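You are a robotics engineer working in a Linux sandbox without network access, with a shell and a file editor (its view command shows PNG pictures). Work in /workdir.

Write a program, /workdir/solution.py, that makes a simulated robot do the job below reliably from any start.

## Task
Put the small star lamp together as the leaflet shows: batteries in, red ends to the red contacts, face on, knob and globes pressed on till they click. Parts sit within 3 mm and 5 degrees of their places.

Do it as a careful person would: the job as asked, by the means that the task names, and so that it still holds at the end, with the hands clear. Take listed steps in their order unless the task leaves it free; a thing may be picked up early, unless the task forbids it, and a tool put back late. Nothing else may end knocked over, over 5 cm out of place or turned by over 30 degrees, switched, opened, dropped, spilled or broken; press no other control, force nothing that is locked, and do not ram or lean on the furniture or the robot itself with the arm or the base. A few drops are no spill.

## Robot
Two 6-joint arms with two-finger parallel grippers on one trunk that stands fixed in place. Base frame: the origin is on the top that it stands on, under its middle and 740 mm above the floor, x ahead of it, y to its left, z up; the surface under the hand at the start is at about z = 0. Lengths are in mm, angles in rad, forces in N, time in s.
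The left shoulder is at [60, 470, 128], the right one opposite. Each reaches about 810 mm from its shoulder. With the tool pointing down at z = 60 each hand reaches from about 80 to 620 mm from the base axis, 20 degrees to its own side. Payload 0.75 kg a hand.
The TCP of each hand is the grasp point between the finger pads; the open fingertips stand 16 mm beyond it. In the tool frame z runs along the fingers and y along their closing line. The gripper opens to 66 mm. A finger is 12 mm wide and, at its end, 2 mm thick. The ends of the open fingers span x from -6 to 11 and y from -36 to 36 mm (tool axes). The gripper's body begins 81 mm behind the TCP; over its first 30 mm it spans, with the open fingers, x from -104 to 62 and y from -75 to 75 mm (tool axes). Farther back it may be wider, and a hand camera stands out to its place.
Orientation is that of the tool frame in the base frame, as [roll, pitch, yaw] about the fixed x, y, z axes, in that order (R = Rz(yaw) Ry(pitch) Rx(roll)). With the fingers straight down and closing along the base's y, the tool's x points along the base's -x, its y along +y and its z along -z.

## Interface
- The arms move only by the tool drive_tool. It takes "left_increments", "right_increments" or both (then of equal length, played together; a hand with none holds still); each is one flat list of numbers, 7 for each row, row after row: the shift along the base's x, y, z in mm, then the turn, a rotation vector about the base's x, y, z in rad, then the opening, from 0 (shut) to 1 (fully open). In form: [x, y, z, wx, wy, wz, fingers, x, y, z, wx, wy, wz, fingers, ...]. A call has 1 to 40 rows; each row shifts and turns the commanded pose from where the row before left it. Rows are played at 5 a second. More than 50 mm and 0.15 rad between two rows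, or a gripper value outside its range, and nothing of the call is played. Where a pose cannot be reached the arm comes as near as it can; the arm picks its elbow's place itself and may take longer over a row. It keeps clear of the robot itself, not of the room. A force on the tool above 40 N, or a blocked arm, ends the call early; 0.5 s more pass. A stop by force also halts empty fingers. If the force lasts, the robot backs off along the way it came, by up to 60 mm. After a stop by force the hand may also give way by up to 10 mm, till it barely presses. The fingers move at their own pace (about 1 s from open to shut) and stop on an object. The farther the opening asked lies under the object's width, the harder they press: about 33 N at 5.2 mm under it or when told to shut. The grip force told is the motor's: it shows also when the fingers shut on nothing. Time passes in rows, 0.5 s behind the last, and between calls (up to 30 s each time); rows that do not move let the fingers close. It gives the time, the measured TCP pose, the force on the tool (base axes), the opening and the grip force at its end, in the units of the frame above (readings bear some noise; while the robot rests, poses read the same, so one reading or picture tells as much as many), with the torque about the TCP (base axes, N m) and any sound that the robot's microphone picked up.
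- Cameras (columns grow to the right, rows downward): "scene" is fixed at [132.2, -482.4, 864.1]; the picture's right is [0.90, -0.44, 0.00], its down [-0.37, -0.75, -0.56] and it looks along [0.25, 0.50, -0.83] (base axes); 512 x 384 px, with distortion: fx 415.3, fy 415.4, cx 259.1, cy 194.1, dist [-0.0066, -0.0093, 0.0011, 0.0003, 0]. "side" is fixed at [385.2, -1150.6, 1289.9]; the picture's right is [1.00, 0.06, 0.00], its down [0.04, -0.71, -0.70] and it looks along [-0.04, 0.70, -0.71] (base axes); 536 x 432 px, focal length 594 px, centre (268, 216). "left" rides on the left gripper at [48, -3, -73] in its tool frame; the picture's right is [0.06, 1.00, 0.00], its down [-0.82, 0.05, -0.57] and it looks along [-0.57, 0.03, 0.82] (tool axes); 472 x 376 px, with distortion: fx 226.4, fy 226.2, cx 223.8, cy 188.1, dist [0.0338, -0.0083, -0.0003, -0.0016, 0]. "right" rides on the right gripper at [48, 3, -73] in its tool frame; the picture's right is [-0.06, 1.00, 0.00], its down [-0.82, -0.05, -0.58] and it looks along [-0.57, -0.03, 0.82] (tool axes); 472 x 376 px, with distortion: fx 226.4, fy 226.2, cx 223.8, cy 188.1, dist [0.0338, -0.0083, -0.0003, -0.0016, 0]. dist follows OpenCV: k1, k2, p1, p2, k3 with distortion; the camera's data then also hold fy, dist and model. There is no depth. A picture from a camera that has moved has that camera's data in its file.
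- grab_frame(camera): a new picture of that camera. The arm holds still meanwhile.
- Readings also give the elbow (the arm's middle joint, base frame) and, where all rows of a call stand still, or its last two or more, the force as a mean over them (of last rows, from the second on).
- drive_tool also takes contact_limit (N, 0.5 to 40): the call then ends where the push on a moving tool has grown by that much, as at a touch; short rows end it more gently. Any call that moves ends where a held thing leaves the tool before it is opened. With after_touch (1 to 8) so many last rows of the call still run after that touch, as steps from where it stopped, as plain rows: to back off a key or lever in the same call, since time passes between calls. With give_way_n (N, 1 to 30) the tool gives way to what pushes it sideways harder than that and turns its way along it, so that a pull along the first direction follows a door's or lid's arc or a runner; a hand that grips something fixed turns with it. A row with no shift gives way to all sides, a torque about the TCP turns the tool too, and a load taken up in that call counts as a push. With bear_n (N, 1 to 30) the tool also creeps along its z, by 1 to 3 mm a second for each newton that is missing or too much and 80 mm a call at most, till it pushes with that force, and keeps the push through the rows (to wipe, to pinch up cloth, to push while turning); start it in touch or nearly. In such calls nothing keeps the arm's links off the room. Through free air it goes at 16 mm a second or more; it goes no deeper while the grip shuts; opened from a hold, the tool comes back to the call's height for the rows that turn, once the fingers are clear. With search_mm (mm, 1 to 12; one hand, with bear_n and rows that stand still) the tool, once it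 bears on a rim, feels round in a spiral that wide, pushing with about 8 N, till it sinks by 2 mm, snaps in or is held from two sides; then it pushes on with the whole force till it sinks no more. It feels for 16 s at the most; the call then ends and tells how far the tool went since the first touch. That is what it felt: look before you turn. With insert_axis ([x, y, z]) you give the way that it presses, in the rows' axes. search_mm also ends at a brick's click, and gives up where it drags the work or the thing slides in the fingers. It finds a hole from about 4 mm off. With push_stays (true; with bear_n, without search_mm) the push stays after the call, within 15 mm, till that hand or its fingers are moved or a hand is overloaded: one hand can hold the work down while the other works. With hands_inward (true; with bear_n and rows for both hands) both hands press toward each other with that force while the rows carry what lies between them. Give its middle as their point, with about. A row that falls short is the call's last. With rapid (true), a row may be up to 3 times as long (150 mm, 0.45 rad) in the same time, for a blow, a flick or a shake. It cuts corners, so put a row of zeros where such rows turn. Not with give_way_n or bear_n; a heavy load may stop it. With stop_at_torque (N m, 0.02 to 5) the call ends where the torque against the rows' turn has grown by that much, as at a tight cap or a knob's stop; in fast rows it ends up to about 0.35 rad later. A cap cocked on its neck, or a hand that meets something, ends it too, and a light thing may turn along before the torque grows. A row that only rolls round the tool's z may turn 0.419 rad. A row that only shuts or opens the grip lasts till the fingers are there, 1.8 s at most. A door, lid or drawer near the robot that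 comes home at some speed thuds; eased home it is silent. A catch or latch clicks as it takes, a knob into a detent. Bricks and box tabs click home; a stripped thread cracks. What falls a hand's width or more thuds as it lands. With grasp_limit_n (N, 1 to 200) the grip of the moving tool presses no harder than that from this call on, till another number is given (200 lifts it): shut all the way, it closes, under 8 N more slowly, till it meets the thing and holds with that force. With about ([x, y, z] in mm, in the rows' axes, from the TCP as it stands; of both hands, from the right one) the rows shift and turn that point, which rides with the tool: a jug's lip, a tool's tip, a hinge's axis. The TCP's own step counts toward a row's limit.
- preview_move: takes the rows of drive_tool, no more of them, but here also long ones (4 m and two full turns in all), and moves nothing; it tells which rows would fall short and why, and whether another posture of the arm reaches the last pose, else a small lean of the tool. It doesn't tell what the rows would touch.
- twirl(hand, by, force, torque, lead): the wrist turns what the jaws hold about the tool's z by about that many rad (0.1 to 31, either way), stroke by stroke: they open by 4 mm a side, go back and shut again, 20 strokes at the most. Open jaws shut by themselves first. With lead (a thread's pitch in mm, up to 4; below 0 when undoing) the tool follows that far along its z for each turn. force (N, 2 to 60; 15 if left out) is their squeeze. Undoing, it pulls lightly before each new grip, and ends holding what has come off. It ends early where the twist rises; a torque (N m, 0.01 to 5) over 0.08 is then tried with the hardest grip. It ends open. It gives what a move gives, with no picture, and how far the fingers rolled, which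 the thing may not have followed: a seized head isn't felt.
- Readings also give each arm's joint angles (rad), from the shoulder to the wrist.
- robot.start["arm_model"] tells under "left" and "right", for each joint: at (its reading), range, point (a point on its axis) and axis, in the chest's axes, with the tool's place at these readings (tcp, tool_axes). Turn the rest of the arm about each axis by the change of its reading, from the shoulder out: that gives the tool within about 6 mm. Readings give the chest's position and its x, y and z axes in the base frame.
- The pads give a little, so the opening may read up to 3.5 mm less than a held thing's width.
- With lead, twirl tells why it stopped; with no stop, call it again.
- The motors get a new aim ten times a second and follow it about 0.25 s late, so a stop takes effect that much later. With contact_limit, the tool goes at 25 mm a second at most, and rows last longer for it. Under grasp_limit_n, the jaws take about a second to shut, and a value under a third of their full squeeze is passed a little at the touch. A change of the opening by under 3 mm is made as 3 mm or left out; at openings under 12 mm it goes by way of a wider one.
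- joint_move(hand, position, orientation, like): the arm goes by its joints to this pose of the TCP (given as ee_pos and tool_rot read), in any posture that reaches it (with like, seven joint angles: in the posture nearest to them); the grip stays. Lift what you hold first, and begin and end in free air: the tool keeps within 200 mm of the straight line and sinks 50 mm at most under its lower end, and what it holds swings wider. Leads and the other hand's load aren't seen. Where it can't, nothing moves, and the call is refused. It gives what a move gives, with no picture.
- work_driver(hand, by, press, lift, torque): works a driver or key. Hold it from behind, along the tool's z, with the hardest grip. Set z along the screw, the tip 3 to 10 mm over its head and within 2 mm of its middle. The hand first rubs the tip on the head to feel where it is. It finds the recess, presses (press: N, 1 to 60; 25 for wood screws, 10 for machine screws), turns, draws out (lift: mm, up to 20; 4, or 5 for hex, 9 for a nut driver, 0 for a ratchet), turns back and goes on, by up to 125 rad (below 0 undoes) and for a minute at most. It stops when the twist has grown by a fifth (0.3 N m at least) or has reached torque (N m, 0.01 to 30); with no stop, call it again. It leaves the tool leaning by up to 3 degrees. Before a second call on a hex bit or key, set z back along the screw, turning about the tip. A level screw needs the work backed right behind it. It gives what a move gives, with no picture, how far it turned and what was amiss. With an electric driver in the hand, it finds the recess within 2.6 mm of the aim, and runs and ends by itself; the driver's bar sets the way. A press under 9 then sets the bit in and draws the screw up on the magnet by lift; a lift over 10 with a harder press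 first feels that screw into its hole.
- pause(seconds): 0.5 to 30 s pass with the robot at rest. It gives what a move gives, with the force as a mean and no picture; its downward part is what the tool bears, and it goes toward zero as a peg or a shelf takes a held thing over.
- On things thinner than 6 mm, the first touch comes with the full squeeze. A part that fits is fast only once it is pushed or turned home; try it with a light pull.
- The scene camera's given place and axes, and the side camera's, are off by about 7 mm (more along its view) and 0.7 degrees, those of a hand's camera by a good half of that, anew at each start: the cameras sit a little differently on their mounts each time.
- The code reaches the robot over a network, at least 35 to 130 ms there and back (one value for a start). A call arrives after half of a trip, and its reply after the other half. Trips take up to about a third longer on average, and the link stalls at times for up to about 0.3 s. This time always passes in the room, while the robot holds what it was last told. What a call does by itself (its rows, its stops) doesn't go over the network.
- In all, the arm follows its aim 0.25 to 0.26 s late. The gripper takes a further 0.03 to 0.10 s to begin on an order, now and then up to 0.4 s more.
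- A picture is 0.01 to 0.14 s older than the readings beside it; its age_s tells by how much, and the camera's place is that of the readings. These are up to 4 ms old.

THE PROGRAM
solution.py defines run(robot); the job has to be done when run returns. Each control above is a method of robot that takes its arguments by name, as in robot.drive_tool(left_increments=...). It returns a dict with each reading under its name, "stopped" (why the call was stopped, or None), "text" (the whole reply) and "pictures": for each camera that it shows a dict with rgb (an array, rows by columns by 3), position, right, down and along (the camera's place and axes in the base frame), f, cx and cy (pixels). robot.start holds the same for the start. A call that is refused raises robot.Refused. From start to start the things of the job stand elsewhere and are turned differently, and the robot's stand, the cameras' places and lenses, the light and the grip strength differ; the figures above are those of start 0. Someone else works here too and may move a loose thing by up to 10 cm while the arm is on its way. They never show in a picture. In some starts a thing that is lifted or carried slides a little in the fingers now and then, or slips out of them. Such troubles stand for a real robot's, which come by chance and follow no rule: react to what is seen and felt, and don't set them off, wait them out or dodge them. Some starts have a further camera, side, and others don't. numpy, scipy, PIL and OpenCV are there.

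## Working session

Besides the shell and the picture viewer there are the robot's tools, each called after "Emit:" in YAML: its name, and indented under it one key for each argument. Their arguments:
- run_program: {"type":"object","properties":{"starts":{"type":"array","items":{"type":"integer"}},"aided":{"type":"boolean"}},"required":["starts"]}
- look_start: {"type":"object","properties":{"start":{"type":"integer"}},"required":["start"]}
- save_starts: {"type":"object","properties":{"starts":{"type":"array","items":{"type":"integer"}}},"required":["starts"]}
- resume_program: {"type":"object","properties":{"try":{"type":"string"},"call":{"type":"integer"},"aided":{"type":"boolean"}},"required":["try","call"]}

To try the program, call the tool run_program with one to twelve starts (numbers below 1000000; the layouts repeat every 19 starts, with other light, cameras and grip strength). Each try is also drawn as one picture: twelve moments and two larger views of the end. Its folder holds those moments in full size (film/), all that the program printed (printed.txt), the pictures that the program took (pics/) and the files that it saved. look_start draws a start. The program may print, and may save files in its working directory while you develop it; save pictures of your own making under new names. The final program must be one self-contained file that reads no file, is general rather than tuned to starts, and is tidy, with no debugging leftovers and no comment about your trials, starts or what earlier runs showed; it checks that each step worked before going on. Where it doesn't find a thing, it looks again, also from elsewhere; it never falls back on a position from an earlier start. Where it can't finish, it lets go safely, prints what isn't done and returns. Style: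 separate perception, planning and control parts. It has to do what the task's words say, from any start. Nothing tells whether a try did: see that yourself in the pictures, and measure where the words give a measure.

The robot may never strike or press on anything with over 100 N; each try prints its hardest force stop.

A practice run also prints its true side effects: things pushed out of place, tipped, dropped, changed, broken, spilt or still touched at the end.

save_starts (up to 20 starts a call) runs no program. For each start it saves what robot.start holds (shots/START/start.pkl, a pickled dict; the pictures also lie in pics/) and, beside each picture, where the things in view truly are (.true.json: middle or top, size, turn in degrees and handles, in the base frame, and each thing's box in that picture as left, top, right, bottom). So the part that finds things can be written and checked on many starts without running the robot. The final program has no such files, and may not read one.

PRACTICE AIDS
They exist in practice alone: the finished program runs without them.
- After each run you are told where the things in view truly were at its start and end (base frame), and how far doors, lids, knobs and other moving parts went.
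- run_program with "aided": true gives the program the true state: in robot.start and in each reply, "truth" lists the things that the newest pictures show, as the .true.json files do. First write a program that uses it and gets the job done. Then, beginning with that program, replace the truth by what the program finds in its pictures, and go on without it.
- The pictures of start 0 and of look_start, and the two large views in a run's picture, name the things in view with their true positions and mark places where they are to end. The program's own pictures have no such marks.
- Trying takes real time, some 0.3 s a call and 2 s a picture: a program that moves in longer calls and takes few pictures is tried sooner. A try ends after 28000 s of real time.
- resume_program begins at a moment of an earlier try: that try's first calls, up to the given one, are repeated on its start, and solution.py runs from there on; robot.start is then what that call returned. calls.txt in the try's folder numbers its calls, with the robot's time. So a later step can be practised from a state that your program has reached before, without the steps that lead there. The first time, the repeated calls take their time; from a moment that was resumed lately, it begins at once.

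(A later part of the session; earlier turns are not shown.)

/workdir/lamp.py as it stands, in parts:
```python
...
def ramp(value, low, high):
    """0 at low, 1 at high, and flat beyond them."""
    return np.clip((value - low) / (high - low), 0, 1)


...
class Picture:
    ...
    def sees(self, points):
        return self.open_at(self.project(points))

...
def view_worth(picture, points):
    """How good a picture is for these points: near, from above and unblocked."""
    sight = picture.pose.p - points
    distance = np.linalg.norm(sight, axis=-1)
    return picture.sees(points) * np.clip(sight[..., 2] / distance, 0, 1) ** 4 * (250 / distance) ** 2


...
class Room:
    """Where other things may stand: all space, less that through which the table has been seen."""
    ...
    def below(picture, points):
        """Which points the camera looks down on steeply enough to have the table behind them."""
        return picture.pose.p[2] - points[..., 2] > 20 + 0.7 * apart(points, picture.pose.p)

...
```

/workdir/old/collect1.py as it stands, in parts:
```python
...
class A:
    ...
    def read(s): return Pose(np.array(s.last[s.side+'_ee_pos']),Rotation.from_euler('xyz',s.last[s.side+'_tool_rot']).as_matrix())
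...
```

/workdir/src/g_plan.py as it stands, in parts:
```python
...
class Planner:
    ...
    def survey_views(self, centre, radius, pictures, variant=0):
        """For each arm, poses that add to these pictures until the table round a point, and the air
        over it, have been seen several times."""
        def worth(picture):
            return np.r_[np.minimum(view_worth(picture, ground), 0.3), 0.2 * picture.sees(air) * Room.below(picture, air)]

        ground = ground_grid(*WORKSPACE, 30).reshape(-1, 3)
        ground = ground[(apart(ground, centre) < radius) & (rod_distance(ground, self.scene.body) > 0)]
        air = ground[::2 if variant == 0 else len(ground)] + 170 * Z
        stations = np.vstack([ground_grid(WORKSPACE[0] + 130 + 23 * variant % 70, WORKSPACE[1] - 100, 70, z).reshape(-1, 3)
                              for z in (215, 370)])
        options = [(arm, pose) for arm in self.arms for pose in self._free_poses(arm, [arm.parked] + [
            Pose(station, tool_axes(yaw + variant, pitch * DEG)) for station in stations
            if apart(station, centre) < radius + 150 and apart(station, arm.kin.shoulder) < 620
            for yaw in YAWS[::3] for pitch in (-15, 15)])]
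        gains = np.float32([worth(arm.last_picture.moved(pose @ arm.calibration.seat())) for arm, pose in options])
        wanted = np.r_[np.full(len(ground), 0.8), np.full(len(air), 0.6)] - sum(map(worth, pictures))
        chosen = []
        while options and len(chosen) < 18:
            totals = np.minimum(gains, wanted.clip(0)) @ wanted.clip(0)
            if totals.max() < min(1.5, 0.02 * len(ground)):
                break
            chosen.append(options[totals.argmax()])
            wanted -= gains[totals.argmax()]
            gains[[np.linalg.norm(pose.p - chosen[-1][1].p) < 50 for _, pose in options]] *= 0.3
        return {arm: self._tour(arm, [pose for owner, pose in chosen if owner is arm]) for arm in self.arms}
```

```bash
cd /workdir && cat devrun.py build.py solution.py a3.py a4.py a5.py a6.py tools.py d6.py; cat layouts.txt | head -30; ls runs
```

```text
"""dev wrapper: traces the job and keeps what is needed to look at it afterwards"""
import os; os.environ['OMP_NUM_THREADS']='1'; os.environ['OPENBLAS_NUM_THREADS']='1'
import sys,pickle,time,traceback,resource,builtins,shutil,importlib.util
import numpy as np
np.set_printoptions(precision=1,suppress=True,linewidth=200)
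shutil.copy('/workdir/lamp.py','lamp.py'); sys.path.insert(0,os.getcwd())
import lamp
from lamp import *
class Rec:
    def __init__(s,robot): s._r=robot; s.start=robot.start; s.Refused=robot.Refused; s.n=0; s.log=[]; s.last=None
    def __getattr__(s,n):
        f=getattr(s._r,n)
        def g(**kw):
            r=f(**kw); s.n+=1; s.last=r; s.log.append((s.n,n,kw,{k:v for k,v in r.items() if k!='pictures'}))
            if r.get('stopped') or r.get('heard') or (n=='preview_move' and 'every row' not in r['text']): T('  !',n,r.get('stopped'),r.get('heard'),r['text'][:300] if n=='preview_move' else '')
            return r
        return g
R=None; F=None; LOOKS=[]
def T(*a): print(R.n,*a,file=F,flush=True)
def ang(R_): return '%d/%d'%(bearing(-R_[:,0])/DEG,lean(R_)/DEG)
def pp(p): return '%s(%d,%d,%.1f %s%.2f)'%(p.kind[0],*p.pose.p,'L ' if p.lying else '',p.score) if p else 'None'
def hook(owner,name,before=None,after=None):
    f=getattr(owner,name)
    def g(*a,**k):
        if before: before(*a,**k)
        r=f(*a,**k)
        if after: after(r,*a,**k)
        return r
    setattr(owner,name,g)
def dump_job(job,name):
    keep=[(a.robot,a.last_picture,a.reply) for a in job.arms]
    for a in job.arms: a.robot=None; a.last_picture=None; a.reply={k:v for k,v in a.reply.items() if k!='pictures'}
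    import gzip; pickle.dump(job,gzip.open(name,'wb',1))
    for a,k in zip(job.arms,keep): a.robot,a.last_picture,a.reply=k
def play(robot,stop=None):
    global R,F
    R=Rec(robot); F=open('trace.txt','w'); t0=time.time()
    def say(*a): T('>>',*a); builtins.print(R.n,*a)
    lamp.print=say
    hook(Arm,'look',after=lambda r,a:LOOKS.append(dict(n=R.n,side=a.side,p=r.pose.p,R=r.pose.R,q=r.joints,tool=(a.pose.p,a.pose.R),width=a.width,margin=a.mask_margin,data={k:v for k,v in r.data.items() if k!='rgb'})))
    hook(lamp,'sight_case',after=lambda r,*a:T('  sight %.2f'%r.share))
    hook(Job,'calibrate',after=lambda r,j:T('calibrated',j.scene.case.p,[round(a.calibration.misfit(j.scene.case),1) for a in j.arms]))
    def surveyed(r,j,c,rad,*a):
        T('survey',c,rad,*map(pp,j.scene.parts)); dump_job(j,'survey%d.pkl.gz'%j.surveys)
        if stop=='survey': raise SystemExit
    hook(Job,'survey',after=surveyed)
    hook(Job,'make',before=lambda j,m:T('MOVE',pp(m.part),m.grip.arm.side,ang(m.grip.tool.R),'o%d c%.1f'%(m.grip.opening,m.grip.cost),'-> SEAT' if m.seat else '-> put',m.goal.p,ang((m.goal@m.grip.held.inv()).R),'c%.1f'%m.cost))
    hook(lamp,'track',after=lambda r,p,pic:T('  track',pp(r[0]),r[0].pose.p-p.pose.p if r[0] else '',*map(pp,r[1])))
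    m0=lamp.measure
    def measure(part,pics,*a):
        r=m0(part,pics,*a)
        if sys._getframe(1).f_code.co_name in('pick','seat_battery','inspect','check_seats'): T('  measure',pp(r),r.pose.p-part.pose.p)
        return r
    lamp.measure=measure
    hook(lamp,'in_hand',after=lambda r,pic,tool,kind,held,loose:T('  hand','loose' if loose else 'tight',r[0].p,r[0].p-held.p,held.step_to(r[0])[3:]/DEG,'%.2f'%r[1]))
    a0=lamp.align
    def align(pics,shape,pose,*a,**k):
        r=a0(pics,shape,pose,*a,**k)
        if sys._getframe(2).f_code.co_name=='follow_lamp': T('  lamp',r.pose.p-pose.p,'%.1f %.2f %d'%(wrap(r.pose.yaw-pose.yaw)/DEG,r.share,r.count))
        return r
    lamp.align=align
    hook(Arm,'settle',after=lambda r,a,P,**k:T('  settle',P.step_to(a.pose)[:3],(P.step_to(a.pose)[3:]/DEG)))
    hook(Arm,'set_fingers',after=lambda r,a,o:T('  fingers',o,a.width) if o==0 else None)
    hook(Arm,'press',after=lambda r,a,h,t:T('  press above %.1f'%r,a.snapped))
    hook(Planner,'route',after=lambda r,pl,a,*x:T('  route',a.side,None if r is None else len(r)) if r is None or len(r)>2 else None)
    job=Job(R)
    try: job.run()
    except SystemExit: pass
    except Exception: say(traceback.format_exc()[-1500:])
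    finally:
        pickle.dump(dict(log=R.log,looks=LOOKS),open('log.pkl','wb')); dump_job(job,'end.pkl.gz')
        u=resource.getrusage(resource.RUSAGE_SELF); builtins.print('calls',R.n,'pics',len(LOOKS),'cpu %d'%u.ru_utime,'real %d'%(time.time()-t0),'MB',u.ru_maxrss//1024)
import glob,sys
src=''.join(open(f).read() for f in sorted(glob.glob('/workdir/src/[a-z]_*.py')))
open('/workdir/lamp.py','w').write(src)
if len(sys.argv)>1 and sys.argv[1]=='final': open('/workdir/solution.py','w').write(src)
import sys; sys.path.insert(0,'/workdir')
import devrun
def run(robot): devrun.play(robot)
from d6 import *
import sys
class FakeRobot:
    def __init__(s,n): s.start=load(n)
KN={'battery':'battery','dimmer knob':'knob','lamp globe':'globe'}
def setup(s):
    P,TH=load6(s); job=Job(FakeRobot(s)); sc=job.scene; sc.case=true_case(TH); sc.seats=lamp_seats(P,sc.case)
    for a in job.arms: a.last_picture=[p for p in P if p.side==a.side][0]
    t0=time.time()
    for p in P: sc.room.carve(p)
    t1=time.time(); sc.note(sc.find_loose(P,sc.case.p,450),[]); t2=time.time(); sc.rebuild()
    print(s,'carve %.1f find %.1f build %.1f'%(t1-t0,t2-t1,time.time()-t2),*['%s%.2f'%(p.kind[0],p.score)+('' if min(apart(t['centre'],p.pose.p) for t in TH if KN.get(t['name'])==p.kind or 'plate' in t['name'])<15 else '@%d,%d,%d'%tuple(p.pose.p)) for p in sc.parts])
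    return job,P,TH
def room_image(sc,TH=()):
    H=(sc.room.field<0).sum(2)*10
    a=cv2.applyColorMap(np.clip(H*.88,0,255).astype(np.uint8),cv2.COLORMAP_TURBO)[::-1,::-1,::-1]; a=cv2.resize(np.ascontiguousarray(a),None,fx=4,fy=4,interpolation=0)
    for c,r in [(t['centre'],9 if 'tin' in t['name'] else 2) for t in TH]:
        i,j=(np.array(H.shape)-.5-(np.array(c[:2])-Room.LOW[:2])/10)*4; cv2.circle(a,(int(j),int(i)),r,(255,255,255),1)
    return a
if __name__=='__main__':
    ims=[]
    for s in S6:
        job,P,TH=setup(s); ims.append(room_image(job.scene,TH))
        for a in job.arms: a.robot=None; a.last_picture=None
        pickle.dump((job,TH),open('job_%d.pkl'%s,'wb'))
    save('v/a.png',grid(ims,3))
from a3 import *
class FArm(Arm):
    q=property(lambda s:s._q); width=property(lambda s:s._w)
def ang(R):
    z=R[:,2]; yaw=bearing(-R[:,0]); return '%d/%d'%(yaw/DEG,lean(R)/DEG)
def dry(job):
    sc,pl=job.scene,job.planner
    for a in job.arms: a.__class__=FArm; a._q=a.joints_for(a.parked); a._w=66
    def go(a,P,*load):
        r=pl.route(a,P,*load); a._q=a.joints_for(P); return 'X' if r is None else str(len(r))
    for kind in Job.ORDER:
        for n in range(25):
            if not sc.open_seats(kind): break
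            t0=time.time(); m=None
            for p in pl.easiest(sc.loose(kind)):
                m=pl.next_move(p)
                if m: break
            if not m: print('  NO MOVE',kind,[p.pose.p for p in sc.loose(kind)]); break
            a=m.grip.arm; T=m.goal@m.grip.held.inv(); a._w=m.grip.opening; t1=time.time()
            r=go(a,m.grip.tool.backed(FAR)); a._q=a.joints_for(m.grip.tool.shifted(LIFT*Z)); a._w=m.grip.width; sc.parts.remove(p)
            r+=go(a,T.shifted(55*Z),p,m.grip.held); a._q=a.joints_for(T.backed(NEAR))
            if V or m.grip.cost>5 or 'X' in r or (m.seat and m.cost>6): print('  %s %s %d,%d %s c%.1f -> %s %d,%d %s%s c%.1f r%s %.1f+%.1fs'%(kind,a.side[0],*p.pose.p[:2],ang(m.grip.tool.R),m.grip.cost,'SEAT' if m.seat else 'put',*m.goal.p[:2],ang(T.R),' lying' if Part(kind,m.goal).lying else '',m.cost,r,t1-t0,time.time()-t1))
            if m.seat: m.seat.filled=True
            else: sc.parts.append(Part(kind,m.goal))
        print('   ',kind,n,'moves',end='')
    print()
if __name__=='__main__':
    V=sys.argv[1]=='v'
    for s in map(int,sys.argv[2:]):
        job,TH=pickle.load(open('job_%d.pkl'%s,'rb')); job.scene.note([],[]); job.scene.rebuild(); print(s); t0=time.time(); dry(job); print('  time %.0f'%(time.time()-t0))
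from a4 import *
def why(job,part,n=4,key=None,arm=0):
    sc=job.scene; a=job.arms[arm]; rows=[]
    for w in ways_to_grip(part):
        if key and not key(w): continue
        pts,m=hand_points(w.opening); out=[]
        for P in [w.tool.backed(b) for b in(0,22,55,FAR)]+[w.tool.shifted(LIFT*Z)]:
            q=a.joints_for(P); X_=P(pts); 
            k=np.argmin(sc.fixed_distance(X_)/(m+2))
            out.append((a.kin.strain(q),squeeze(X_[:,2],m),squeeze(sc.part_distance(X_,part),m),squeeze(rod_distance(X_,sc.body),m+2),squeeze(sc.room.distance(X_),m+2),*X_[k]))
        out=np.array(out,float); tot=min(out[:,0].max(),99)+out[:,1:5].sum(1).max(); rows.append((tot,ang(w.tool.R),w.opening,out))
    rows.sort(key=lambda r:r[0]); print(part.kind,part.pose.p)
    for t,an,o,out in rows[:n]: print('  %.1f'%t,an,o,'strain',out[:,0],'table',out[0,1].round(1),'parts',out[:,2].max().round(1),'body',out[:,3].max().round(1),'room',out[:,4],out[out[:,3:5].max(1).argmax(),5:])
if __name__=='__main__':
    job,TH=pickle.load(open('job_0.pkl','rb')); job.scene.note([],[]); job.scene.rebuild()
    k=job.arms[0].kin; print(k.upper,k.fore,k.hand,k.crook,k.shoulder)
    for p in job.scene.parts:
        if p.kind!='face': why(job,p,3,(lambda w:Planner._stand_cost(w)<10) if p.lying else None)
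from a3 import *
P,TH=load6(0); job=Job(FakeRobot(0)); sc=job.scene; sc.case=true_case(TH)
for a in job.arms: a.last_picture=[p for p in P if p.side==a.side][0]
t0=time.time()
for a in job.arms: print([(*np.int32(p.p),int(lean(p.R)/DEG)) for p in job.planner.views_of(a,sc.case.p+25*Z,9)].__repr__().replace('np.int32',''),time.time()-t0)
for c,r,v in((sc.case.p,450,0),(np.array([200,-200,0]),190,1),(sc.case.p,230,2)):
    V=job.planner.survey_views(c,r,[],v)
    for a in V: print(a.side,['%d,%d,%d/%d'%(*p.p,bearing(-p.R[:,0])/DEG) for p in V[a]])
    print(time.time()-t0)
import resource; print(resource.getrusage(0).ru_maxrss/1024)
import pickle, json, glob, numpy as np, cv2
from PIL import Image
def load(s): return pickle.load(open(f'shots/{s}/start.pkl','rb'))
def truth(s):
    out={}
    for f in glob.glob(f'shots/{s}/pics/*.true.json'):
        for t in json.load(open(f))['things']:
            out[(t['name'],tuple(t['centre']))]=t
    return list(out.values())
def grid(ims,cols,scale=1):
    h=max(i.shape[0] for i in ims); w=max(i.shape[1] for i in ims)
    rows=(len(ims)+cols-1)//cols
    G=np.zeros((rows*h,cols*w,3),np.uint8)
    for k,i in enumerate(ims):
        r,c=divmod(k,cols); G[r*h:r*h+i.shape[0],c*w:c*w+i.shape[1]]=i
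    if scale!=1: G=cv2.resize(G,None,fx=scale,fy=scale,interpolation=cv2.INTER_CUBIC if scale>1 else cv2.INTER_AREA)
    return G
def save(n,im): Image.fromarray(im).save(n)
def im(f): return np.array(Image.open(f).convert('RGB'))
def sheet(run,ids,cols=3,scale=1,out='v/a.png',rot=False,crop=None):
    ims=[]
    for i in ids:
        f=[x for x in glob.glob(f'runs/{run}*/pics/{i:03d}_*.png')][0]
        a=im(f)
        if crop: a=a[crop[1]:crop[3],crop[0]:crop[2]]
        if rot: a=a[::-1,::-1]
        a=cv2.resize(np.ascontiguousarray(a),None,fx=scale,fy=scale,interpolation=cv2.INTER_CUBIC)
        cv2.putText(a,str(i),(3,14),0,0.5,(0,255,0),1)
        ims.append(a)
    save(out,grid(ims,cols))
def log(run): return pickle.load(open((glob.glob(f'runs/{run}/log.pkl') or glob.glob(f'runs/{run}*/log.pkl'))[0],'rb'))
def lpic(L,i):
    p=L[i][2]['pictures']; return p[L[i][1].get('camera',list(p)[0])]
def lsheet(L,ids,cols=3,scale=1,out='v/a.png',crop=None,gamma=1):
    ims=[]
    for i in ids:
        a=lpic(L,i)['rgb']
        if crop: a=a[crop[1]:crop[3],crop[0]:crop[2]]
        a=(255*(a/255.)**gamma).astype(np.uint8)
        a=cv2.resize(np.ascontiguousarray(a),None,fx=scale,fy=scale,interpolation=cv2.INTER_CUBIC)
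        cv2.putText(a,str(i),(3,14),0,0.5,(0,255,0),1)
        ims.append(a)
    save(out,grid(ims,cols))
import os; os.environ['OMP_NUM_THREADS']='1'; os.environ['OPENBLAS_NUM_THREADS']='1'
from lamp import *
from tools import *
import time
np.set_printoptions(precision=1,suppress=True,linewidth=200)
S6=[0,1,2,5,6,8,11,13,15,16,17,18]
def load6(s):
    V,TH=pickle.load(open('d6_%d.pkl'%s,'rb')); out=[]
    for v in V:
        p=Picture(v['data'],Pose(v['p'],v['R'])); sg=1 if v['side']=='right' else -1
        U,_,W=np.linalg.svd(np.array([[-.06*sg,-.82,-.572],[1,-.05*sg,-.03*sg],[0,-.572,.82]])); seat=Pose(np.array([48,3.*sg,-73]),U@W)
        p.block_fingers(p.pose@seat.inv(),66,20); p.side=v['side']; out.append(p)
    for side in('left','right'):
        pal=Palette(); Q=[p for p in out if p.side==side]
        for p in Q[:12]: pal.learn(p)
        for p in Q: pal.paint(p)
    return out,TH
def true_case(TH):
    t=[t for t in TH if 'case' in t['name']][0]; return level_pose(t['centre'][0]-12,t['centre'][1],0)
def true_face(TH):
    t=[t for t in TH if 'plate' in t['name']][0]; yaw=t['yaw']*DEG+np.pi/2
    return level_pose(*(np.array(t['centre'])-12.6*heading(yaw))[:2],yaw)
0 ['scene', 'right', 'left', 'side'] [287.0, 18.4, 211.1] [294.1, -197.0, 282.5] [-0.0, -0.1, 128.0] [ 132.2 -482.4  864.1] (384, 512, 3) (376, 472, 3) 226.4
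     battery [199.0, -268.0, 7.0] [50.0, 14.0, 14.0] -57.0 0
     battery [467.0, -183.0, 7.0] [50.0, 14.0, 14.0] -55.0 0
     battery card [426.0, -255.0, 6.0] [70.0, 84.0, 12.0] -90.0 0
     cinnamon tin [308.0, -385.0, 43.0] [48.0, 48.0, 85.0] -124.0 0
     cloves tin [228.0, -385.0, 43.0] [48.0, 48.0, 85.0] -56.0 0
     dimmer knob [515.0, -256.0, 7.0] [18.0, 18.0, 14.0] -99.0 0
     lamp globe [282.0, -191.0, 13.0] [28.0, 27.0, 34.0] 32.0 77
     lamp globe [340.0, -265.0, 13.0] [28.0, 27.0, 34.0] 9.0 77
     lamp globe [119.0, -220.0, 13.0] [28.0, 27.0, 34.0] -68.0 77
     lamp globe [566.0, -246.0, 13.0] [28.0, 27.0, 34.0] 72.0 77
     lamp globe [255.0, -293.0, 13.0] [28.0, 27.0, 34.0] 26.0 77
     lamp globe [364.0, -188.0, 13.0] [28.0, 27.0, 34.0] -162.0 77
     leaflet [631.0, 20.0, 133.0] [420.0, 193.0, 265.0] -90.0 0
     poppy seeds tin [388.0, -385.0, 43.0] [48.0, 48.0, 85.0] -107.0 0
     star face plate [348.0, 253.0, 10.0] [251.0, 239.0, 20.0] -54.0 0
     star lamp case [315.0, -30.0, 29.0] [243.0, 232.0, 58.0] -90.0 0
1 ['scene', 'right', 'left', 'side'] [339.2, 94.8, 211.8] [295.0, -195.3, 297.5] [-0.0, 0.2, 128.0] [  7.4 740.  884.6] (384, 512, 3) (376, 472, 3) 226.4
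     battery [576.0, -203.0, 7.0] [50.0, 14.0, 14.0] -178.0 0
     battery [359.0, -174.0, 7.0] [50.0, 14.0, 14.0] -121.0 0
     cinnamon tin [308.0, -285.0, 43.0] [48.0, 48.0, 85.0] -124.0 0
     cloves tin [228.0, -285.0, 43.0] [48.0, 48.0, 85.0] -56.0 0
     dimmer knob [326.0, -97.0, 7.0] [18.0, 18.0, 14.0] 127.0 0
     lamp globe [202.0, -109.0, 13.0] [28.0, 27.0, 34.0] 17.0 77
     lamp globe [301.0, -175.0, 13.0] [28.0, 27.0, 34.0] -85.0 77
     lamp globe [142.0, -120.0, 13.0] [28.0, 27.0, 34.0] -149.0 77
     lamp globe [132.0, -274.0, 13.0] [28.0, 27.0, 34.0] -8.0 77
     lamp globe [104.0, -216.0, 13.0] [28.0, 27.0, 34.0] 167.0 77
     lamp globe [566.0, -152.0, 13.0] [28.0, 27.0, 34.0] -173.0 77
     leaflet [628.0, 129.0, 133.0] [420.0, 193.0, 265.0] -90.0 0
002_start6
003_start0
004_start0
005_start0
005_start2
005_start4
006_start0
006_start1
006_start11
006_start13
006_start15
006_start16
006_start17
006_start18
006_start2
006_start5
006_start6
006_start8
007_start0
007_start4
008_start0
009_start0
010_start0
011_start0
012_start0
013_start5
```

View /workdir/start0/pics/000_scene.png

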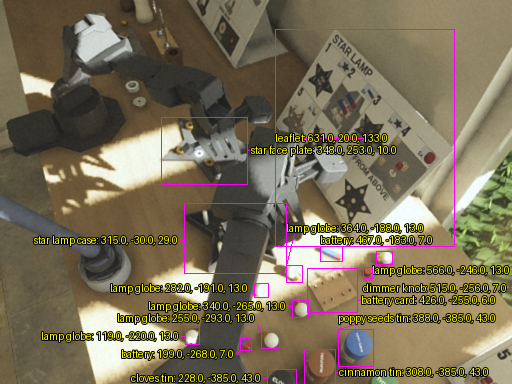

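```bash
cd /workdir && python3 - <<'E'
import re
f='src/g_plan.py'; s=open(f).read()
s=s.replace("""            return np.r_[np.minimum(view_worth(picture, ground), 0.3), 0.2 * picture.sees(air) * Room.below(picture, air)]
""","""            return np.r_[0.3 * ramp(view_worth(picture, ground), 0.12, 0.45), 0.2 * picture.sees(air) * Room.below(picture, air)]
""")
s=s.replace("np.full(len(ground), 0.8), np.full(len(air), 0.6)","np.full(len(ground), 0.7), np.full(len(air), 0.5)")
s=s.replace("while options and len(chosen) < 18:","while options and len(chosen) < 24:")
s=s.replace("if totals.max() < min(1.5, 0.02 * len(ground)):","if totals.max() < min(1.0, 0.01 * len(ground)):")
open(f,'w').write(s)
E
python3 build.py && python3 a6.py
```

```text
[((299), (-41), (145), 4), ((286), (-146), (173), 42), ((230), (-122), (173), 42), ((192), (18), (171), 34), ((379), (-60), (195), 28), ((353), (-136), (174), 34), ((256), (-134), (176), 42), ((193), (-74), (173), 42), ((262), (7), (133), 25)] 0.022030353546142578
[((299), (-17), (145), 4), ((210), (37), (177), 42), ((256), (74), (177), 42), ((354), (76), (174), 34), ((216), (-45), (194), 28), ((285), (86), (174), 42), ((230), (62), (174), 42), ((182), (-16), (171), 34), ((354), (34), (196), 28)] 0.04290032386779785
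right ['200,-280,215/90', '60,-280,215/45', '60,-210,215/0', '60,-140,215/45', '270,-70,370/-90', '410,-70,215/-90', '270,-420,215/-45', '340,-350,215/90', '410,-210,215/180', '480,-140,215/180', '410,-280,370/135', '480,-350,370/180', '130,-70,370/-135', '130,-210,215/180']
left ['340,140,370/90', '130,210,215/-45', '270,280,215/-90', '410,280,215/-135', '480,210,215/180', '480,140,215/180', '410,280,370/-135', '270,70,370/135', '60,140,215/180', '60,210,215/135']
0.6380939483642578
right ['223,-187,215/-32', '223,-47,215/-32', '83,-257,215/-32', '83,-327,215/12', '223,-257,215/147', '293,-187,215/147', '153,-117,215/-122']
left []
0.8390061855316162
right ['246,-24,215/-65', '246,-234,215/-110', '176,-164,215/114', '386,-94,215/159', '386,-24,215/-155']
left ['246,46,215/-65', '176,116,215/-110', '386,46,215/-155', '316,-24,215/159']
1.0857245922088623
348.5234375
```

Emit:
run_program:
  starts: [0]

```text
start 0: the program ran to its end; ended at 1089 s after 741 calls; force stops 1, the hardest at 40 N; side effects: none; picture: runs/014_start0/film.png
truly, at the start (base frame, mm): star face plate middle [348.0, 253.0, 10.0], turned -54.0 degrees; battery middle [199.0, -268.0, 7.0], turned -57.0 degrees; battery middle [467.0, -183.0, 7.0], turned -55.0 degrees; lamp globe middle [282.0, -191.0, 13.0], turned 32.0 degrees; lamp globe middle [340.0, -265.0, 13.0], turned 9.0 degrees; lamp globe middle [119.0, -220.0, 13.0], turned -68.0 degrees; lamp globe middle [566.0, -246.0, 13.0], turned 72.0 degrees; lamp globe middle [255.0, -293.0, 13.0], turned 26.0 degrees; lamp globe middle [364.0, -188.0, 13.0], turned -162.0 degrees; dimmer knob middle [515.0, -256.0, 7.0], turned -99.0 degrees; star lamp case middle [315.0, -30.0, 29.0], turned -90.0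 degrees; cinnamon tin middle [308.0, -385.0, 43.0], turned -124.0 degrees; cloves tin middle [228.0, -385.0, 43.0], turned -56.0 degrees; battery card middle [426.0, -255.0, 6.0], turned -90.0 degrees; poppy seeds tin middle [388.0, -385.0, 43.0], turned -107.0 degrees; leaflet middle [631.0, 20.0, 133.0], turned -90.0 degrees
truly, at the end (base frame, mm): star face plate middle [315.0, -35.0, 40.0], turned -90.0 degrees; battery middle [323.0, -35.0, 17.0], turned -90.0 degrees; battery middle [281.0, -35.0, 17.0], turned -90.0 degrees; lamp globe middle [302.0, -35.0, 68.0], turned 108.0 degrees; lamp globe middle [378.0, -158.0, 13.0], turned -179.0 degrees; lamp globe middle [241.0, -80.0, 68.0], turned 101.0 degrees; lamp globe middle [240.0, 11.0, 72.0], turned -38.0 degrees; lamp globe middle [325.0, 38.0, 68.0], turned -166.0 degrees; lamp globe middle [326.0, -107.0, 68.0], turned 45.0 degrees; dimmer knob middle [259.0, -35.0, 45.0], turned 80.0 degrees; mace tin middle [308.0, -465.0, 43.0], turned -90.0 degrees; cinnamon tin middle [308.0, -385.0, 43.0], turned -124.0 degrees; thyme tin middle [388.0, -465.0, 43.0], turned -73.0 degrees; poppy seeds tin middle [388.0, -385.0, 43.0], turned -107.0 degrees; paprika tin middle [228.0, -465.0, 43.0], turned -107.0 degrees; salt mill head middle [323.0, 455.0, 20.0], turned 90.0 degrees
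455 a globe doesn't lie as it did
471 the fingers missed a globe
504 the right arm was stopped: stopped in row 4 (right hand): the force on the tool passed its limit at 40 N (the readings are from after the stop); the commanded pose is now the measured one
568 a globe is down on its post, but no click was heard
600 a globe doesn't lie as it did
656 a globe is down on its post, but no click was heard
741 the lamp is together
calls 741 pics 153 cpu 80 real 758 MB 417
```

```bash
cd /workdir && cat runs/014_start0/trace.txt | cut -c1-190
```

```text
5   sight 0.90
7   sight 0.84
9   sight 0.84
11   sight 0.87
14   sight 0.87
16   sight 0.86
19   sight 0.86
21   sight 0.82
23   sight 0.83
26   sight 0.82
29   sight 0.85
31   sight 0.83
34   sight 0.79
36   sight 0.89
38   sight 0.86
40   sight 0.84
43   sight 0.83
45   sight 0.92
45 calibrated [309.  -26.8   0. ] [np.float64(1.2), np.float64(1.1)]
99 survey [309.  -26.8   0. ] 450 f(341,248,-0.8 0.61) g(576,-242,13.9 L 0.57) g(348,-264,13.9 L 0.56) g(264,-293,13.9 L 0.51) g(123,-219,13.9 L 0.47) b(205,-264,7.0 0.42) g(291,-191,13.9 L 
101 MOVE b(205,-264,7.0 0.42) right 33/12 o66 c1.9 -> SEAT [330.  -26.6  17. ] 0/0 c2.0
103   track b(205,-264,7.0 0.52) [-0.5  0.4  0. ]
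105   measure b(205,-264,7.0 0.46) [ 0.  -0.1  0. ]
107   measure b(205,-264,7.0 0.50) [-0.  0.  0.]
113   settle [-0.  -0.6  0. ] [-0.3  0.1  0.1]
114   fingers 0 48.9
115   hand tight [ 3.7  0.9 17. ] [0.3 0.9 0. ] [ 1.8  0.  -0.1] 0.94
115   hand loose [ 3.7  0.8 17. ] [ 0. -0.  0.] [ 0.8 -0.   0.5] 0.94
120   hand loose [ 4.1  1.  16.4] [ 0.4  0.2 -0.6] [-0.8  0.  -0.6] 0.94
120   lamp [-0.2  0.1 -0.3] 0.1 0.92 182
120   lamp [-0.2  0.1 -0.3] 0.1 0.92 182
122   hand loose [ 3.5  0.7 17.5] [-0.2 -0.1  0.5] [0.3 0.  0.1] 0.97
122   lamp [-0.  -0.2 -0.1] 0.0 0.94 142
122   lamp [-0.  -0.2 -0.1] 0.0 0.94 142
127   settle [-0.2 -0.4 -1. ] [-0.   0.1  0.1]
130   settle [-0.4 -1.1  1.8] [-0.  -0.  -0.1]
133   measure b(329,-27,23.7 0.44) [-0.2 -0.8  0.2]
139   settle [-0.2  0.  -1. ] [-0.1 -0.1  0.2]
142   ! drive_tool None snap 
143   press above -0.3 True
146 MOVE b(473,-178,7.0 0.33) right 36/24 o66 c1.7 -> SEAT [287.8 -27.   17. ] 0/0 c1.8
149   track b(473,-178,7.0 0.37) [-0.4  0.2  0. ]
151   measure b(472,-177,7.0 0.35) [-0.6  0.8  0. ]
153   measure b(472,-177,7.0 0.40) [-0.3 -0.1  0. ]
157   settle [-0.3 -0.1  0.2] [-0.3  0.   0.2]
158   fingers 0 48.8
159   hand tight [ 3.6  1.  18.5] [0.2 1.  0.3] [-0.4  0.  -0.1] 0.79
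159   hand loose [ 3.   0.9 19.8] [-0.6 -0.1  1.3] [-1.8 -0.  -0.9] 0.85
164   hand loose [ 3.3  1.1 18.7] [ 0.3  0.2 -1.1] [-1.1 -0.  -0.5] 0.91
164   lamp [-0.1 -2.1 -0.1] -0.7 0.86 153
164   lamp [-0.1 -2.1 -0.1] -0.7 0.87 153
166   hand loose [ 3.4  1.2 18.4] [ 0.1  0.  -0.2] [-0.4  0.  -0. ] 0.94
166   lamp [-0.2 -0.2 -0.1] 0.1 0.86 136
166   lamp [-0.2 -0.2 -0.1] 0.1 0.88 136
170   settle [-0.2 -0.1  0.4] [-0.1 -0.  -0.2]
173   settle [-0.1  0.4  0.8] [ 0.1 -0.2 -0.2]
176   measure b(288,-28,22.7 0.38) [ 0.5  0.4 -0.8]
183   settle [1.8 0.7 3.4] [ 0.8  0.1 -0.4]
185   ! drive_tool None snap 
186   press above -0.0 True
190 MOVE f(341,248,-0.8 0.61) left -38/9 o40 c0.1 -> SEAT [308.6 -29.1  30. ] -75/9 c0.3
192   lamp [ 0.9 -0.9 -0. ] 0.2 0.88 223
192   lamp [ 0.9 -0.9 -0. ] 0.2 0.88 223
194   track f(341,248,0.0 0.58) [ 0.3 -0.2  0.8]
196   measure f(341,248,0.0 0.45) [ 0.2 -0.1  0. ]
198   measure f(341,248,0.0 0.39) [-0.3 -0.   0. ]
199   settle [-0.5 -0.1 -0.2] [-0.2  0.2 -0. ]
200   fingers 0 22.4
201   hand tight [ 4.5  0.1 26.7] [-0.1  0.1  0.2] [ 0.1 -0.1 -0.1] 0.63
201   hand loose [ 4.2  0.2 27.4] [-0.3  0.1  0.7] [-0.2 -0.1  0.1] 0.72
206   hand loose [ 4.2  0.2 27.5] [-0.  -0.   0.1] [-0.  -0.3 -0.1] 0.75
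206   lamp [0. 0. 0.] 0.0 0.00 0
206   lamp [0. 0. 0.] 0.0 0.00 0
208   hand loose [ 4.5  0.1 27.1] [ 0.4 -0.1 -0.3] [-0.3 -0.2 -0.2] 0.77
208   lamp [0. 0. 0.] 0.0 0.00 0
208   lamp [0. 0. 0.] 0.0 0.00 0
214   settle [ 0.  -1.8  0.8] [-0.6 -0.  -0.5]
222 MOVE k(523,-250,7.0 0.30) right -120/0 o36 c0.2 -> SEAT [266.5 -30.1  45.3] 60/0 c0.3
224   track k(522,-251,7.0 0.37) [-1.5 -1.   0. ]
226   measure k(522,-251,7.0 0.43) [0.1 0.3 0. ]
228   measure k(522,-251,7.0 0.29) [ 0. -0.  0.]
234   settle [-1.4  1.4  0.9] [0.3 0.5 0.5]
235   fingers 0 16.9
236   hand tight [ 0.7  0.3 17.8] [0.1 0.3 0. ] [ 0. -0.  0.] 0.56
236   hand loose [-0.7  0.3 20.5] [-1.4  0.   2.6] [-0.9  6.7  0. ] 0.81
237   route right 3
242   hand loose [-1.2 -0.  21.3] [-0.5 -0.4  0.9] [ 0.7 -0.1 -0.1] 0.94
242   lamp [-0.5 -0.3 -0.1] 0.0 0.67 185
242   lamp [-0.5 -0.3 -0.1] 0.0 0.66 185
244   hand loose [-1.5 -0.1 22. ] [-0.3 -0.1  0.7] [ 1.   0.2 -0.1] 0.94
244   lamp [-0.1 -0.2 -0.2] -0.0 0.65 111
244   lamp [-0.1 -0.2 -0.2] -0.0 0.64 111
245   settle [ 0.6 -0.1  0.6] [-0.2  0.1  0.1]
248   ! drive_tool None snap 
249   press above -1.0 True
253 MOVE g(123,-219,13.9 L 0.47) right -164/35 o42 c1.8 -> put [ 160.  -210.    20.2] 0/43 c11.5
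256   track g(123,-219,13.9 L 0.58) [-0.6  0.4  0. ] g(80,-218,20.2 0.12) g(170,-162,13.9 L 0.11)
258   measure g(122,-219,13.9 L 0.54) [-0.5 -0.   0. ]
260   measure g(123,-219,13.9 L 0.42) [ 0.5 -0.   0. ]
266   settle [ 1.2 -1.3 -0.7] [-0.6 -0.5  0.3]
267   fingers 0 25.9
268   hand tight [ 3.4 -0.   9.3] [ 0.2 -0.   0.1] [ 0.  0. -0.] 0.60
268   hand loose [ 3.5 -0.   9.1] [ 0.1 -0.  -0.2] [ 1.6  4.2 -0.1] 0.84
271   hand loose [3.4 0.1 9.2] [-0.1  0.1  0.1] [ 0.9  1.1 -0.5] 0.81
274   settle [ 0.4 -0.3 -0.1] [-0.  -0.5 -0.1]
278 MOVE g(160,-210,20.2 1.00) right 59/0 o44 c0.0 -> SEAT [247.5 -75.3  71.2] 60/0 c0.0
280   track g(161,-210,20.2 0.53) [ 0.8 -0.   0. ] g(92,-214,20.2 0.10)
282   measure g(161,-210,20.2 0.52) [0.1 0.1 0. ]
284   measure g(161,-210,20.2 0.48) [ 0.2 -0.2  0. ]
287   settle [ 0.4  0.4 -0.6] [-0.  -0.1 -0.1]
288   fingers 0 26.1
289   hand tight [ 3.9 -0.2 10. ] [-0.1 -0.2 -0. ] [0. 0. 0.] 0.59
289   hand loose [4.4 0.  9. ] [ 0.5  0.2 -1. ] [-0.4  2.2 -0. ] 0.91
293   hand loose [4.4 0.1 9.1] [0.1 0.1 0.1] [ 0.5 -0.5 -0. ] 0.86
293   lamp [-0.9 -1.  -0.2] 0.4 0.72 156
293   lamp [-0.9 -1.  -0.2] 0.4 0.71 156
295   hand loose [4.4 0.1 9.1] [0.1 0.1 0.1] [ 0.4 -0.5 -0. ] 0.91
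295   lamp [ 0.3 -0.  -0.1] -0.1 0.74 137
295   lamp [ 0.3 -0.  -0.1] -0.1 0.77 137
296   settle [-0.   0.4 -1.1] [0.  0.1 0.3]
300   ! drive_tool None snap 
301   press above -0.7 True
305 MOVE g(291,-191,13.9 L 0.40) right -56/27 o42 c2.0 -> put [ 190.  -210.    20.2] 15/48 c12.5
307   track g(290,-191,13.9 L 0.29) [-0.8 -0.1  0. ] g(348,-264,13.9 L 0.63) g(368,-183,20.2 0.42) g(324,-153,13.9 L 0.25) g(371,-154,20.2 0.16) g(264,-201,13.9 L 0.11)
309   measure g(290,-191,13.9 L 0.34) [0.3 0.2 0. ]
311   measure g(290,-190,13.9 L 0.43) [-0.2  0.6  0. ]
317   settle [-0.7 -1.4 -0.8] [-0.1  0.4  0. ]
318   fingers 0 26.1
319   hand tight [4.6 0.1 9.8] [ 0.2  0.1 -0.2] [ 0.  0. -0.] 0.59
319   hand loose [5.2 0.1 8.8] [ 0.6  0.  -1. ] [ 0.1  1.  -0.1] 0.81
323   hand loose [5.1 0.1 9. ] [-0.1 -0.1  0.1] [ 0.7  1.6 -0.8] 0.88
326   settle [-0.4  1.2  0.3] [ 0.1  0.2 -0. ]
330 MOVE g(189,-208,20.2 1.00) right 59/0 o44 c0.0 -> SEAT [308.3 -31.7  71.2] 60/0 c0.0
333   track g(190,-209,20.2 0.45) [ 0.5 -0.5  0. ]
335   measure g(190,-209,20.2 0.44) [ 0.2 -0.2  0. ]
337   measure g(190,-209,20.2 0.40) [-0.2 -0.1  0. ]
343   settle [-1.2  0.8  0.3] [0.2 0.3 0.6]
344   fingers 0 25.8
345   hand tight [ 3.7 -0.  11.2] [-0. -0. -0.] [-0.  0.  0.] 0.79
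345   hand loose [ 3.9  0.  11. ] [ 0.1  0.  -0.2] [ 0.2  2.5 -0. ] 0.96
350   hand loose [ 4.1  0.  10.5] [ 0.2  0.  -0.5] [ 0.  0. -0.] 0.94
350   lamp [-0.1 -0.2 -0.1] -0.0 0.69 175
350   lamp [-0.1 -0.2 -0.1] -0.0 0.68 175
352   hand loose [ 4.1  0.  10.5] [ 0.2  0.  -0.5] [-0.7 -0.5  0. ] 0.96
352   lamp [ 0.1 -0.  -0.1] 0.1 0.70 158
352   lamp [ 0.1 -0.  -0.1] 0.1 0.70 158
358   settle [-1.7  0.8  0.2] [ 0.   0.4 -0.1]
362   ! drive_tool None snap 
363   press above -0.7 True
367 MOVE g(370,-181,13.9 L 0.33) right 107/14 o42 c1.6 -> put [ 190.  -210.    20.2] -29/62 c28.5
369   track g(370,-181,13.9 L 0.39) [-0.1  0.1  0. ] g(428,-195,20.2 0.19) g(306,-107,13.9 L 0.19) g(400,-199,20.2 0.17) g(341,-107,13.9 L 0.13) g(362,-141,20.2 0.13) g(342,-189,20.2 0.11) g
371   measure g(370,-181,13.9 L 0.44) [ 0.1 -0.2  0. ]
373   measure g(370,-181,13.9 L 0.42) [-0.1  0.2  0. ]
378   settle [ 0.2 -0.2  0.3] [-0.3  0.   0.1]
379   fingers 0 26.1
380   hand tight [3.  0.1 9.9] [ 0.1  0.1 -0.1] [ 0.  0. -0.] 0.69
380   hand loose [3.7 0.  9.1] [ 0.6 -0.1 -0.8] [ 0.2  1.9 -0.3] 0.79
384   hand loose [ 3.8 -0.   8.7] [ 0.1 -0.  -0.3] [ 0.3  2.1 -0.5] 0.82
386   settle [-1.6  1.8 -0.7] [-0.1 -0.1  0.1]
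390 MOVE g(188,-208,20.2 1.00) right 59/0 o44 c0.0 -> SEAT [ 332.5 -103.9   71.2] 45/0 c0.0
393   track g(189,-209,20.2 0.45) [ 0.6 -0.8  0. ]
395   measure g(189,-208,20.2 0.44) [0.  0.3 0. ]
397   measure g(188,-208,20.2 0.43) [-0.1 -0.1  0. ]
403   settle [ 0.1 -0.6 -1.6] [-0.4 -0.2  0.6]
404   fingers 0 25.8
405   hand tight [ 1.6 -0.   7.5] [-0.1 -0.  -0. ] [ 0.  0. -0.] 0.77
405   hand loose [ 1.7 -0.   7.3] [ 0.1  0.  -0.2] [ 1.  -6.3  0.1] 1.00
409   hand loose [2.1 0.2 6.5] [ 0.3  0.2 -0.7] [-0.3  8.3  0.1] 0.87
409   lamp [-0.3 -0.2 -0.2] -0.0 0.60 158
409   lamp [-0.3 -0.2 -0.2] -0.0 0.61 158
411   hand loose [2.  0.  6.8] [-0.1 -0.1  0.2] [-0.8  0.   0. ] 0.87
411   lamp [ 0.1  0.1 -0.4] -0.1 0.68 122
411   lamp [ 0.1  0.2 -0.4] -0.0 0.71 122
415   settle [ 0.2 -0.4 -0.3] [ 0.1 -0.  -0.1]
421   ! drive_tool None snap 
422   press above -0.5 True
426 MOVE g(576,-242,13.9 L 0.57) right 177/35 o42 c5.2 -> put [ 460.  -240.    13.9] 104/34 c38.1
429   track g(575,-242,13.9 L 0.57) [-0.5 -0.6  0. ] g(565,-193,13.9 L 0.19)
431   measure g(576,-242,13.9 L 0.53) [0.2 0.3 0. ]
433   measure g(576,-242,13.9 L 0.50) [ 0.1 -0.2  0. ]
435   settle [ 0.1 -0.3  0.1] [ 0.1 -0.3  0.1]
436   fingers 0 25.4
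437   hand tight [ 2.4  0.1 10.3] [-0.7  0.1 -0.5] [-0. -0.  0.] 0.76
437   hand loose [2.7 0.2 9.7] [ 0.3  0.1 -0.6] [ 0.1 -2.6  1.5] 0.94
441   hand loose [3.  0.2 9.4] [ 0.3  0.  -0.3] [-0.2  0.5  0.3] 0.91
448   settle [ 1.  -0.3  2.5] [-0.  -0.2  0.2]
452 MOVE g(461,-240,13.9 L 1.00) right -76/27 o42 c5.5 -> put [ 460.  -240.    20.2] 153/50 c16.4
455   track g(464,-238,20.2 0.44) [3.2 1.4 6.3] g(417,-218,20.2 0.12)
455 >> a globe doesn't lie as it did
457 MOVE g(464,-238,20.2 0.44) right -14/0 o44 c0.1 -> SEAT [246.4  12.4  71.2] 60/0 c0.1
459   track g(463,-238,20.2 0.36) [-0.9  0.8  0. ] g(466,-195,20.2 0.21)
461   measure g(463,-238,20.2 0.31) [ 0. -0.  0.]
463   measure g(463,-238,20.2 0.15) [-0.2  0.1  0. ]
469   settle [0.2 0.5 0.2] [ 0.2 -0.1 -0.1]
470   fingers 0 34.5
471 >> the fingers missed a globe
474 MOVE g(463,-238,20.2 0.44) right 90/0 o44 c0.1 -> SEAT [246.4  12.4  71.2] 60/0 c0.1
477   track g(462,-242,20.2 0.42) [-0.6 -4.5  0. ] g(459,-192,13.9 L 0.19) g(414,-219,13.9 L 0.17) g(467,-269,20.2 0.13) g(417,-267,20.2 0.12)
479   measure g(462,-243,20.2 0.43) [ 0.2 -0.5  0. ]
481   measure g(462,-243,20.2 0.28) [-0.2 -0.1  0. ]
484   settle [0.4 0.  0.4] [ 0.2 -0.2  0.1]
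485   fingers 0 26.1
486   hand tight [ 4.2  0.2 10.7] [0.3 0.2 0. ] [ 0. -0.  0.] 0.65
486   hand loose [ 3.3  0.1 13.3] [-0.9 -0.2  2.6] [ 1.3 -5.   0.1] 0.95
491   hand loose [ 3.3  0.  13.2] [-0.  -0.1 -0.1] [-0.  0.  0.] 1.00
491   lamp [ 0.  -0.1 -0.2] 0.0 0.65 124
491   lamp [ 0.  -0.1 -0.2] 0.0 0.65 124
493   hand loose [ 3.3  0.  13.2] [-0.  -0.  -0.1] [-0.   0.2  0. ] 0.95
493   lamp [ 0.  -0.2  0. ] 0.3 0.63 76
493   lamp [ 0.  -0.2  0.1] 0.3 0.61 76
496   settle [ 0.4 -0.1 -0.8] [-0.2  0.2  0. ]
504   ! drive_tool stopped in row 4 (right hand): the force on the tool passed its limit at 40 N (the readings are from after the stop); the commanded pose is now the measured one None 
504 >> the right arm was stopped: stopped in row 4 (right hand): the force on the tool passed its limit at 40 N (the readings are from after the stop); the commanded pose is now the measured
508   hand loose [ 1.6  0.2 12.6] [-1.7  0.1 -0.7] [ 0.  -2.6 -0.1] 0.62
512   settle [ 0.2 -0.8 -0.5] [-0.1  0.  -0.4]
517 MOVE g(462,-243,20.2 1.00) right 90/0 o44 c0.1 -> SEAT [246.2  11.7  71.2] 60/0 c0.1
519   track g(463,-242,20.2 0.43) [0.9 1.2 0. ] g(471,-207,13.9 L 0.16) g(467,-270,20.2 0.14) g(351,-230,13.9 L 0.11)
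521   measure g(463,-242,20.2 0.43) [-0.3 -0.2  0. ]
523   measure g(463,-242,20.2 0.34) [ 0.1 -0.   0. ]
529   settle [ 0.2 -0.8  1.1] [-0.1 -0.1  0.4]
530   fingers 0 25.7
531   hand tight [ 2.6 -0.  11.7] [ 0. -0.  0.] [0. 0. 0.] 0.54
531   hand loose [ 2.2 -0.1 12.8] [-0.4 -0.1  1.1] [ 1.  -4.9  0. ] 0.76
536   hand loose [ 1.9 -0.1 13.6] [-0.3  0.   0.8] [-0.  0.  0.] 0.94
536   lamp [-0.3  0.6 -0.2] -0.1 0.65 124
536   lamp [-0.4  0.6 -0.2] -0.2 0.65 124
538   hand loose [ 1.8 -0.1 14. ] [-0.2  0.   0.4] [ 0.  -1.4 -0.1] 0.84
538   lamp [ 0.3 -0.4 -0.1] 0.2 0.55 75
538   lamp [ 0.3 -0.4 -0.1] 0.2 0.59 75
542   settle [-0.3 -0.  -0.6] [-0.1 -0.   0.4]
550   press above -2.2 False
559   settle [-0.9 -2.5 -2. ] [-0.5  0.2  0.2]
567   press above -1.5 False
568 >> a globe is down on its post, but no click was heard
570 MOVE g(348,-264,13.9 L 0.56) right 96/0 o42 c0.1 -> put [ 400.  -240.    13.9] -14/1 c25.6
572   track g(348,-264,13.9 L 0.62) [0.1 0.1 0. ] g(264,-293,13.9 L 0.59) g(354,-200,13.9 L 0.15) g(437,-223,20.2 0.13) g(328,-205,13.9 L 0.13) g(409,-247,20.2 0.11)
574   measure g(348,-264,13.9 L 0.60) [-0.1 -0.1  0. ]
576   measure g(348,-264,13.9 L 0.61) [0.1 0.  0. ]
582   settle [ 1.5  1.2 -0.2] [ 0.2 -0.2  0.1]
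583   fingers 0 26.1
584   hand tight [ 4.7  0.  10.5] [-0.5  0.  -0.1] [-0. -0. -0.] 0.89
584   hand loose [ 4.8 -0.  10.3] [ 0.1 -0.1 -0.2] [-0.2 -0.6 -0.6] 0.93
587   hand loose [ 5.1 -0.   9.9] [ 0.3 -0.  -0.4] [-0.  -0.1 -0.1] 0.88
594   settle [1.7 1.3 2.9] [ 0.3 -0.3  0.2]
598 MOVE g(401,-238,13.9 L 1.00) right 165/27 o42 c1.2 -> put [ 340.  -240.    20.2] -15/49 c11.8
600   track g(400,-236,20.2 0.50) [-0.9  2.3  6.3] g(428,-195,20.2 0.25) g(440,-221,20.2 0.17) g(462,-220,13.9 L 0.16) g(392,-193,13.9 L 0.11)
600 >> a globe doesn't lie as it did
602 MOVE g(400,-236,20.2 0.50) right 29/0 o44 c0.0 -> SEAT [384.2 -31.   71.2] -29/0 c0.1
604   track g(400,-236,20.2 0.49) [ 0.1 -0.3  0. ] g(428,-195,20.2 0.27) g(393,-195,20.2 0.23) g(430,-218,20.2 0.14) g(322,-165,13.9 L 0.12) g(355,-195,13.9 L 0.11)
606   measure g(400,-236,20.2 0.43) [-0.   0.1  0. ]
608   measure g(400,-237,20.2 0.21) [-0.4 -0.5  0. ]
614   settle [-1.3  0.4 -0.9] [-0.2  0.2  0.1]
615   fingers 0 25.7
616   hand tight [ 0.9 -0.4  9.3] [-1.5 -0.4 -0. ] [-0. -0. -0.] 0.61
616   hand loose [-0.2 -0.1 10.7] [-1.1  0.3  1.3] [ 5.4 -1.1  0. ] 0.91
621   hand loose [-0.7  0.  11.6] [-0.5  0.1  1. ] [-0.  -0.   0.1] 0.94
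621   lamp [ 0.2  0.1 -0.2] -0.3 0.73 70
621   lamp [ 0.2  0.1 -0.2] -0.3 0.73 70
623   hand loose [-0.6  0.  11.5] [ 0.1 -0.  -0.1] [5.  3.1 0.4] 0.83
623   lamp [-0.1  0.4 -0.3] -0.2 0.79 52
623   lamp [-0.1  0.4 -0.3] -0.2 0.81 52
629   settle [ 0.1 -0.2  0.3] [ 0.2 -0.3 -0. ]
637   press above 0.7 False
645   settle [0.4 0.1 0.1] [-0.1  0.1 -0.1]
655   press above -34.2 False
656 >> a globe is down on its post, but no click was heard
658 MOVE g(264,-293,13.9 L 0.51) right 104/14 o42 c0.4 -> put [130.  -60.   13.9] 76/16 c29.8
660   track g(263,-293,13.9 L 0.63) [-0.4  0.5  0. ] g(226,-210,20.2 0.11)
662   measure g(263,-292,13.9 L 0.60) [-0.1  0.1  0. ]
664   measure g(263,-293,13.9 L 0.53) [ 0.  -0.2  0. ]
667   settle [0.2 0.5 0.2] [ 0.3 -0.3 -0.1]
668   fingers 0 25.9
669   hand tight [ 4.2  0.1 11.1] [-0.5  0.1 -0.1] [-0. -0. -0.] 0.86
669   hand loose [ 4.2 -0.1 11.3] [ 0.  -0.1  0.2] [-0.6 -2.4 -1.6] 0.97
673   hand loose [ 4.3 -0.  11.3] [0.1 0.  0. ] [-0.3 -1.  -0.2] 0.89
676   settle [ 0.1 -0.4 -0.3] [ 0.1 -0.1  0.1]
680 MOVE g(130,-60,13.9 L 1.00) right -76/35 o42 c3.6 -> put [ 70.  -90.   20.2] 165/43 c15.9
682   track g(129,-61,13.9 L 0.46) [-0.8 -0.7  0. ] g(138,-107,20.2 0.25) g(145,-84,13.9 L 0.15) g(174,-148,13.9 L 0.15) g(111,-81,20.2 0.13)
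684   measure g(128,-60,13.9 L 0.46) [-0.4  0.3  0. ]
686   measure g(128,-59,13.9 L 0.30) [-0.1  1.   0. ]
692   settle [0.8 1.8 0.6] [ 0.2 -0.1 -0.1]
693   fingers 0 25.4
694   hand tight [ 0.3 -0.5 10.8] [ 0.6 -0.5  0.7] [ 0.  0. -0.] 0.55
694   hand loose [ 0.6 -0.2 10.5] [ 0.4  0.3 -0.4] [-2.1  6.3 -0.1] 0.90
698   hand loose [ 1.1 -0.1  9.1] [ 0.5  0.1 -1.4] [ 0.5 -0.3 -0.4] 0.80
701   settle [ 0.1  0.1 -0.3] [ 0.2 -0.1 -0.5]
705 MOVE g(70,-89,20.2 1.00) right -45/7 o44 c0.7 -> SEAT [331.4  40.8  71.2] -89/7 c1.2
708   track g(69,-90,20.2 0.49) [-0.2 -0.4  0. ] g(-3,-98,20.2 0.26) g(29,-137,13.9 L 0.15) g(97,-69,20.2 0.14)
710   measure g(70,-90,20.2 0.47) [ 0.4 -0.   0. ]
712   measure g(70,-90,20.2 0.42) [0.  0.1 0. ]
718   settle [-0.  -0.3 -0.1] [ 0.4 -0.1 -0.3]
719   fingers 0 25.8
720   hand tight [ 3.8  0.  11.3] [-0.2  0.  -0.1] [ 0. -0.  0.] 0.69
720   hand loose [ 4.3  0.1 10.3] [ 0.5  0.1 -1.1] [-0. -0.  0.] 1.00
725   hand loose [ 4.2  0.1 10.3] [-0. -0. -0.] [-0. -0. -0.] 1.00
725   lamp [ 0.7 -0.2 -0.2] 0.3 0.72 97
725   lamp [ 0.7 -0.2 -0.2] 0.3 0.72 97
727   hand loose [ 4.3  0.  10.2] [-0.  -0.  -0.1] [-0. -0. -0.] 1.00
727   lamp [-0.2 -0.  -0.3] 0.2 0.70 89
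727   lamp [-0.2 -0.  -0.3] 0.2 0.67 89
731   settle [ 0.5 -0.1 -0.1] [-0.1 -0.  -0. ]
735   ! drive_tool None snap 
736   press above -0.8 True
741 >> the lamp is together
```

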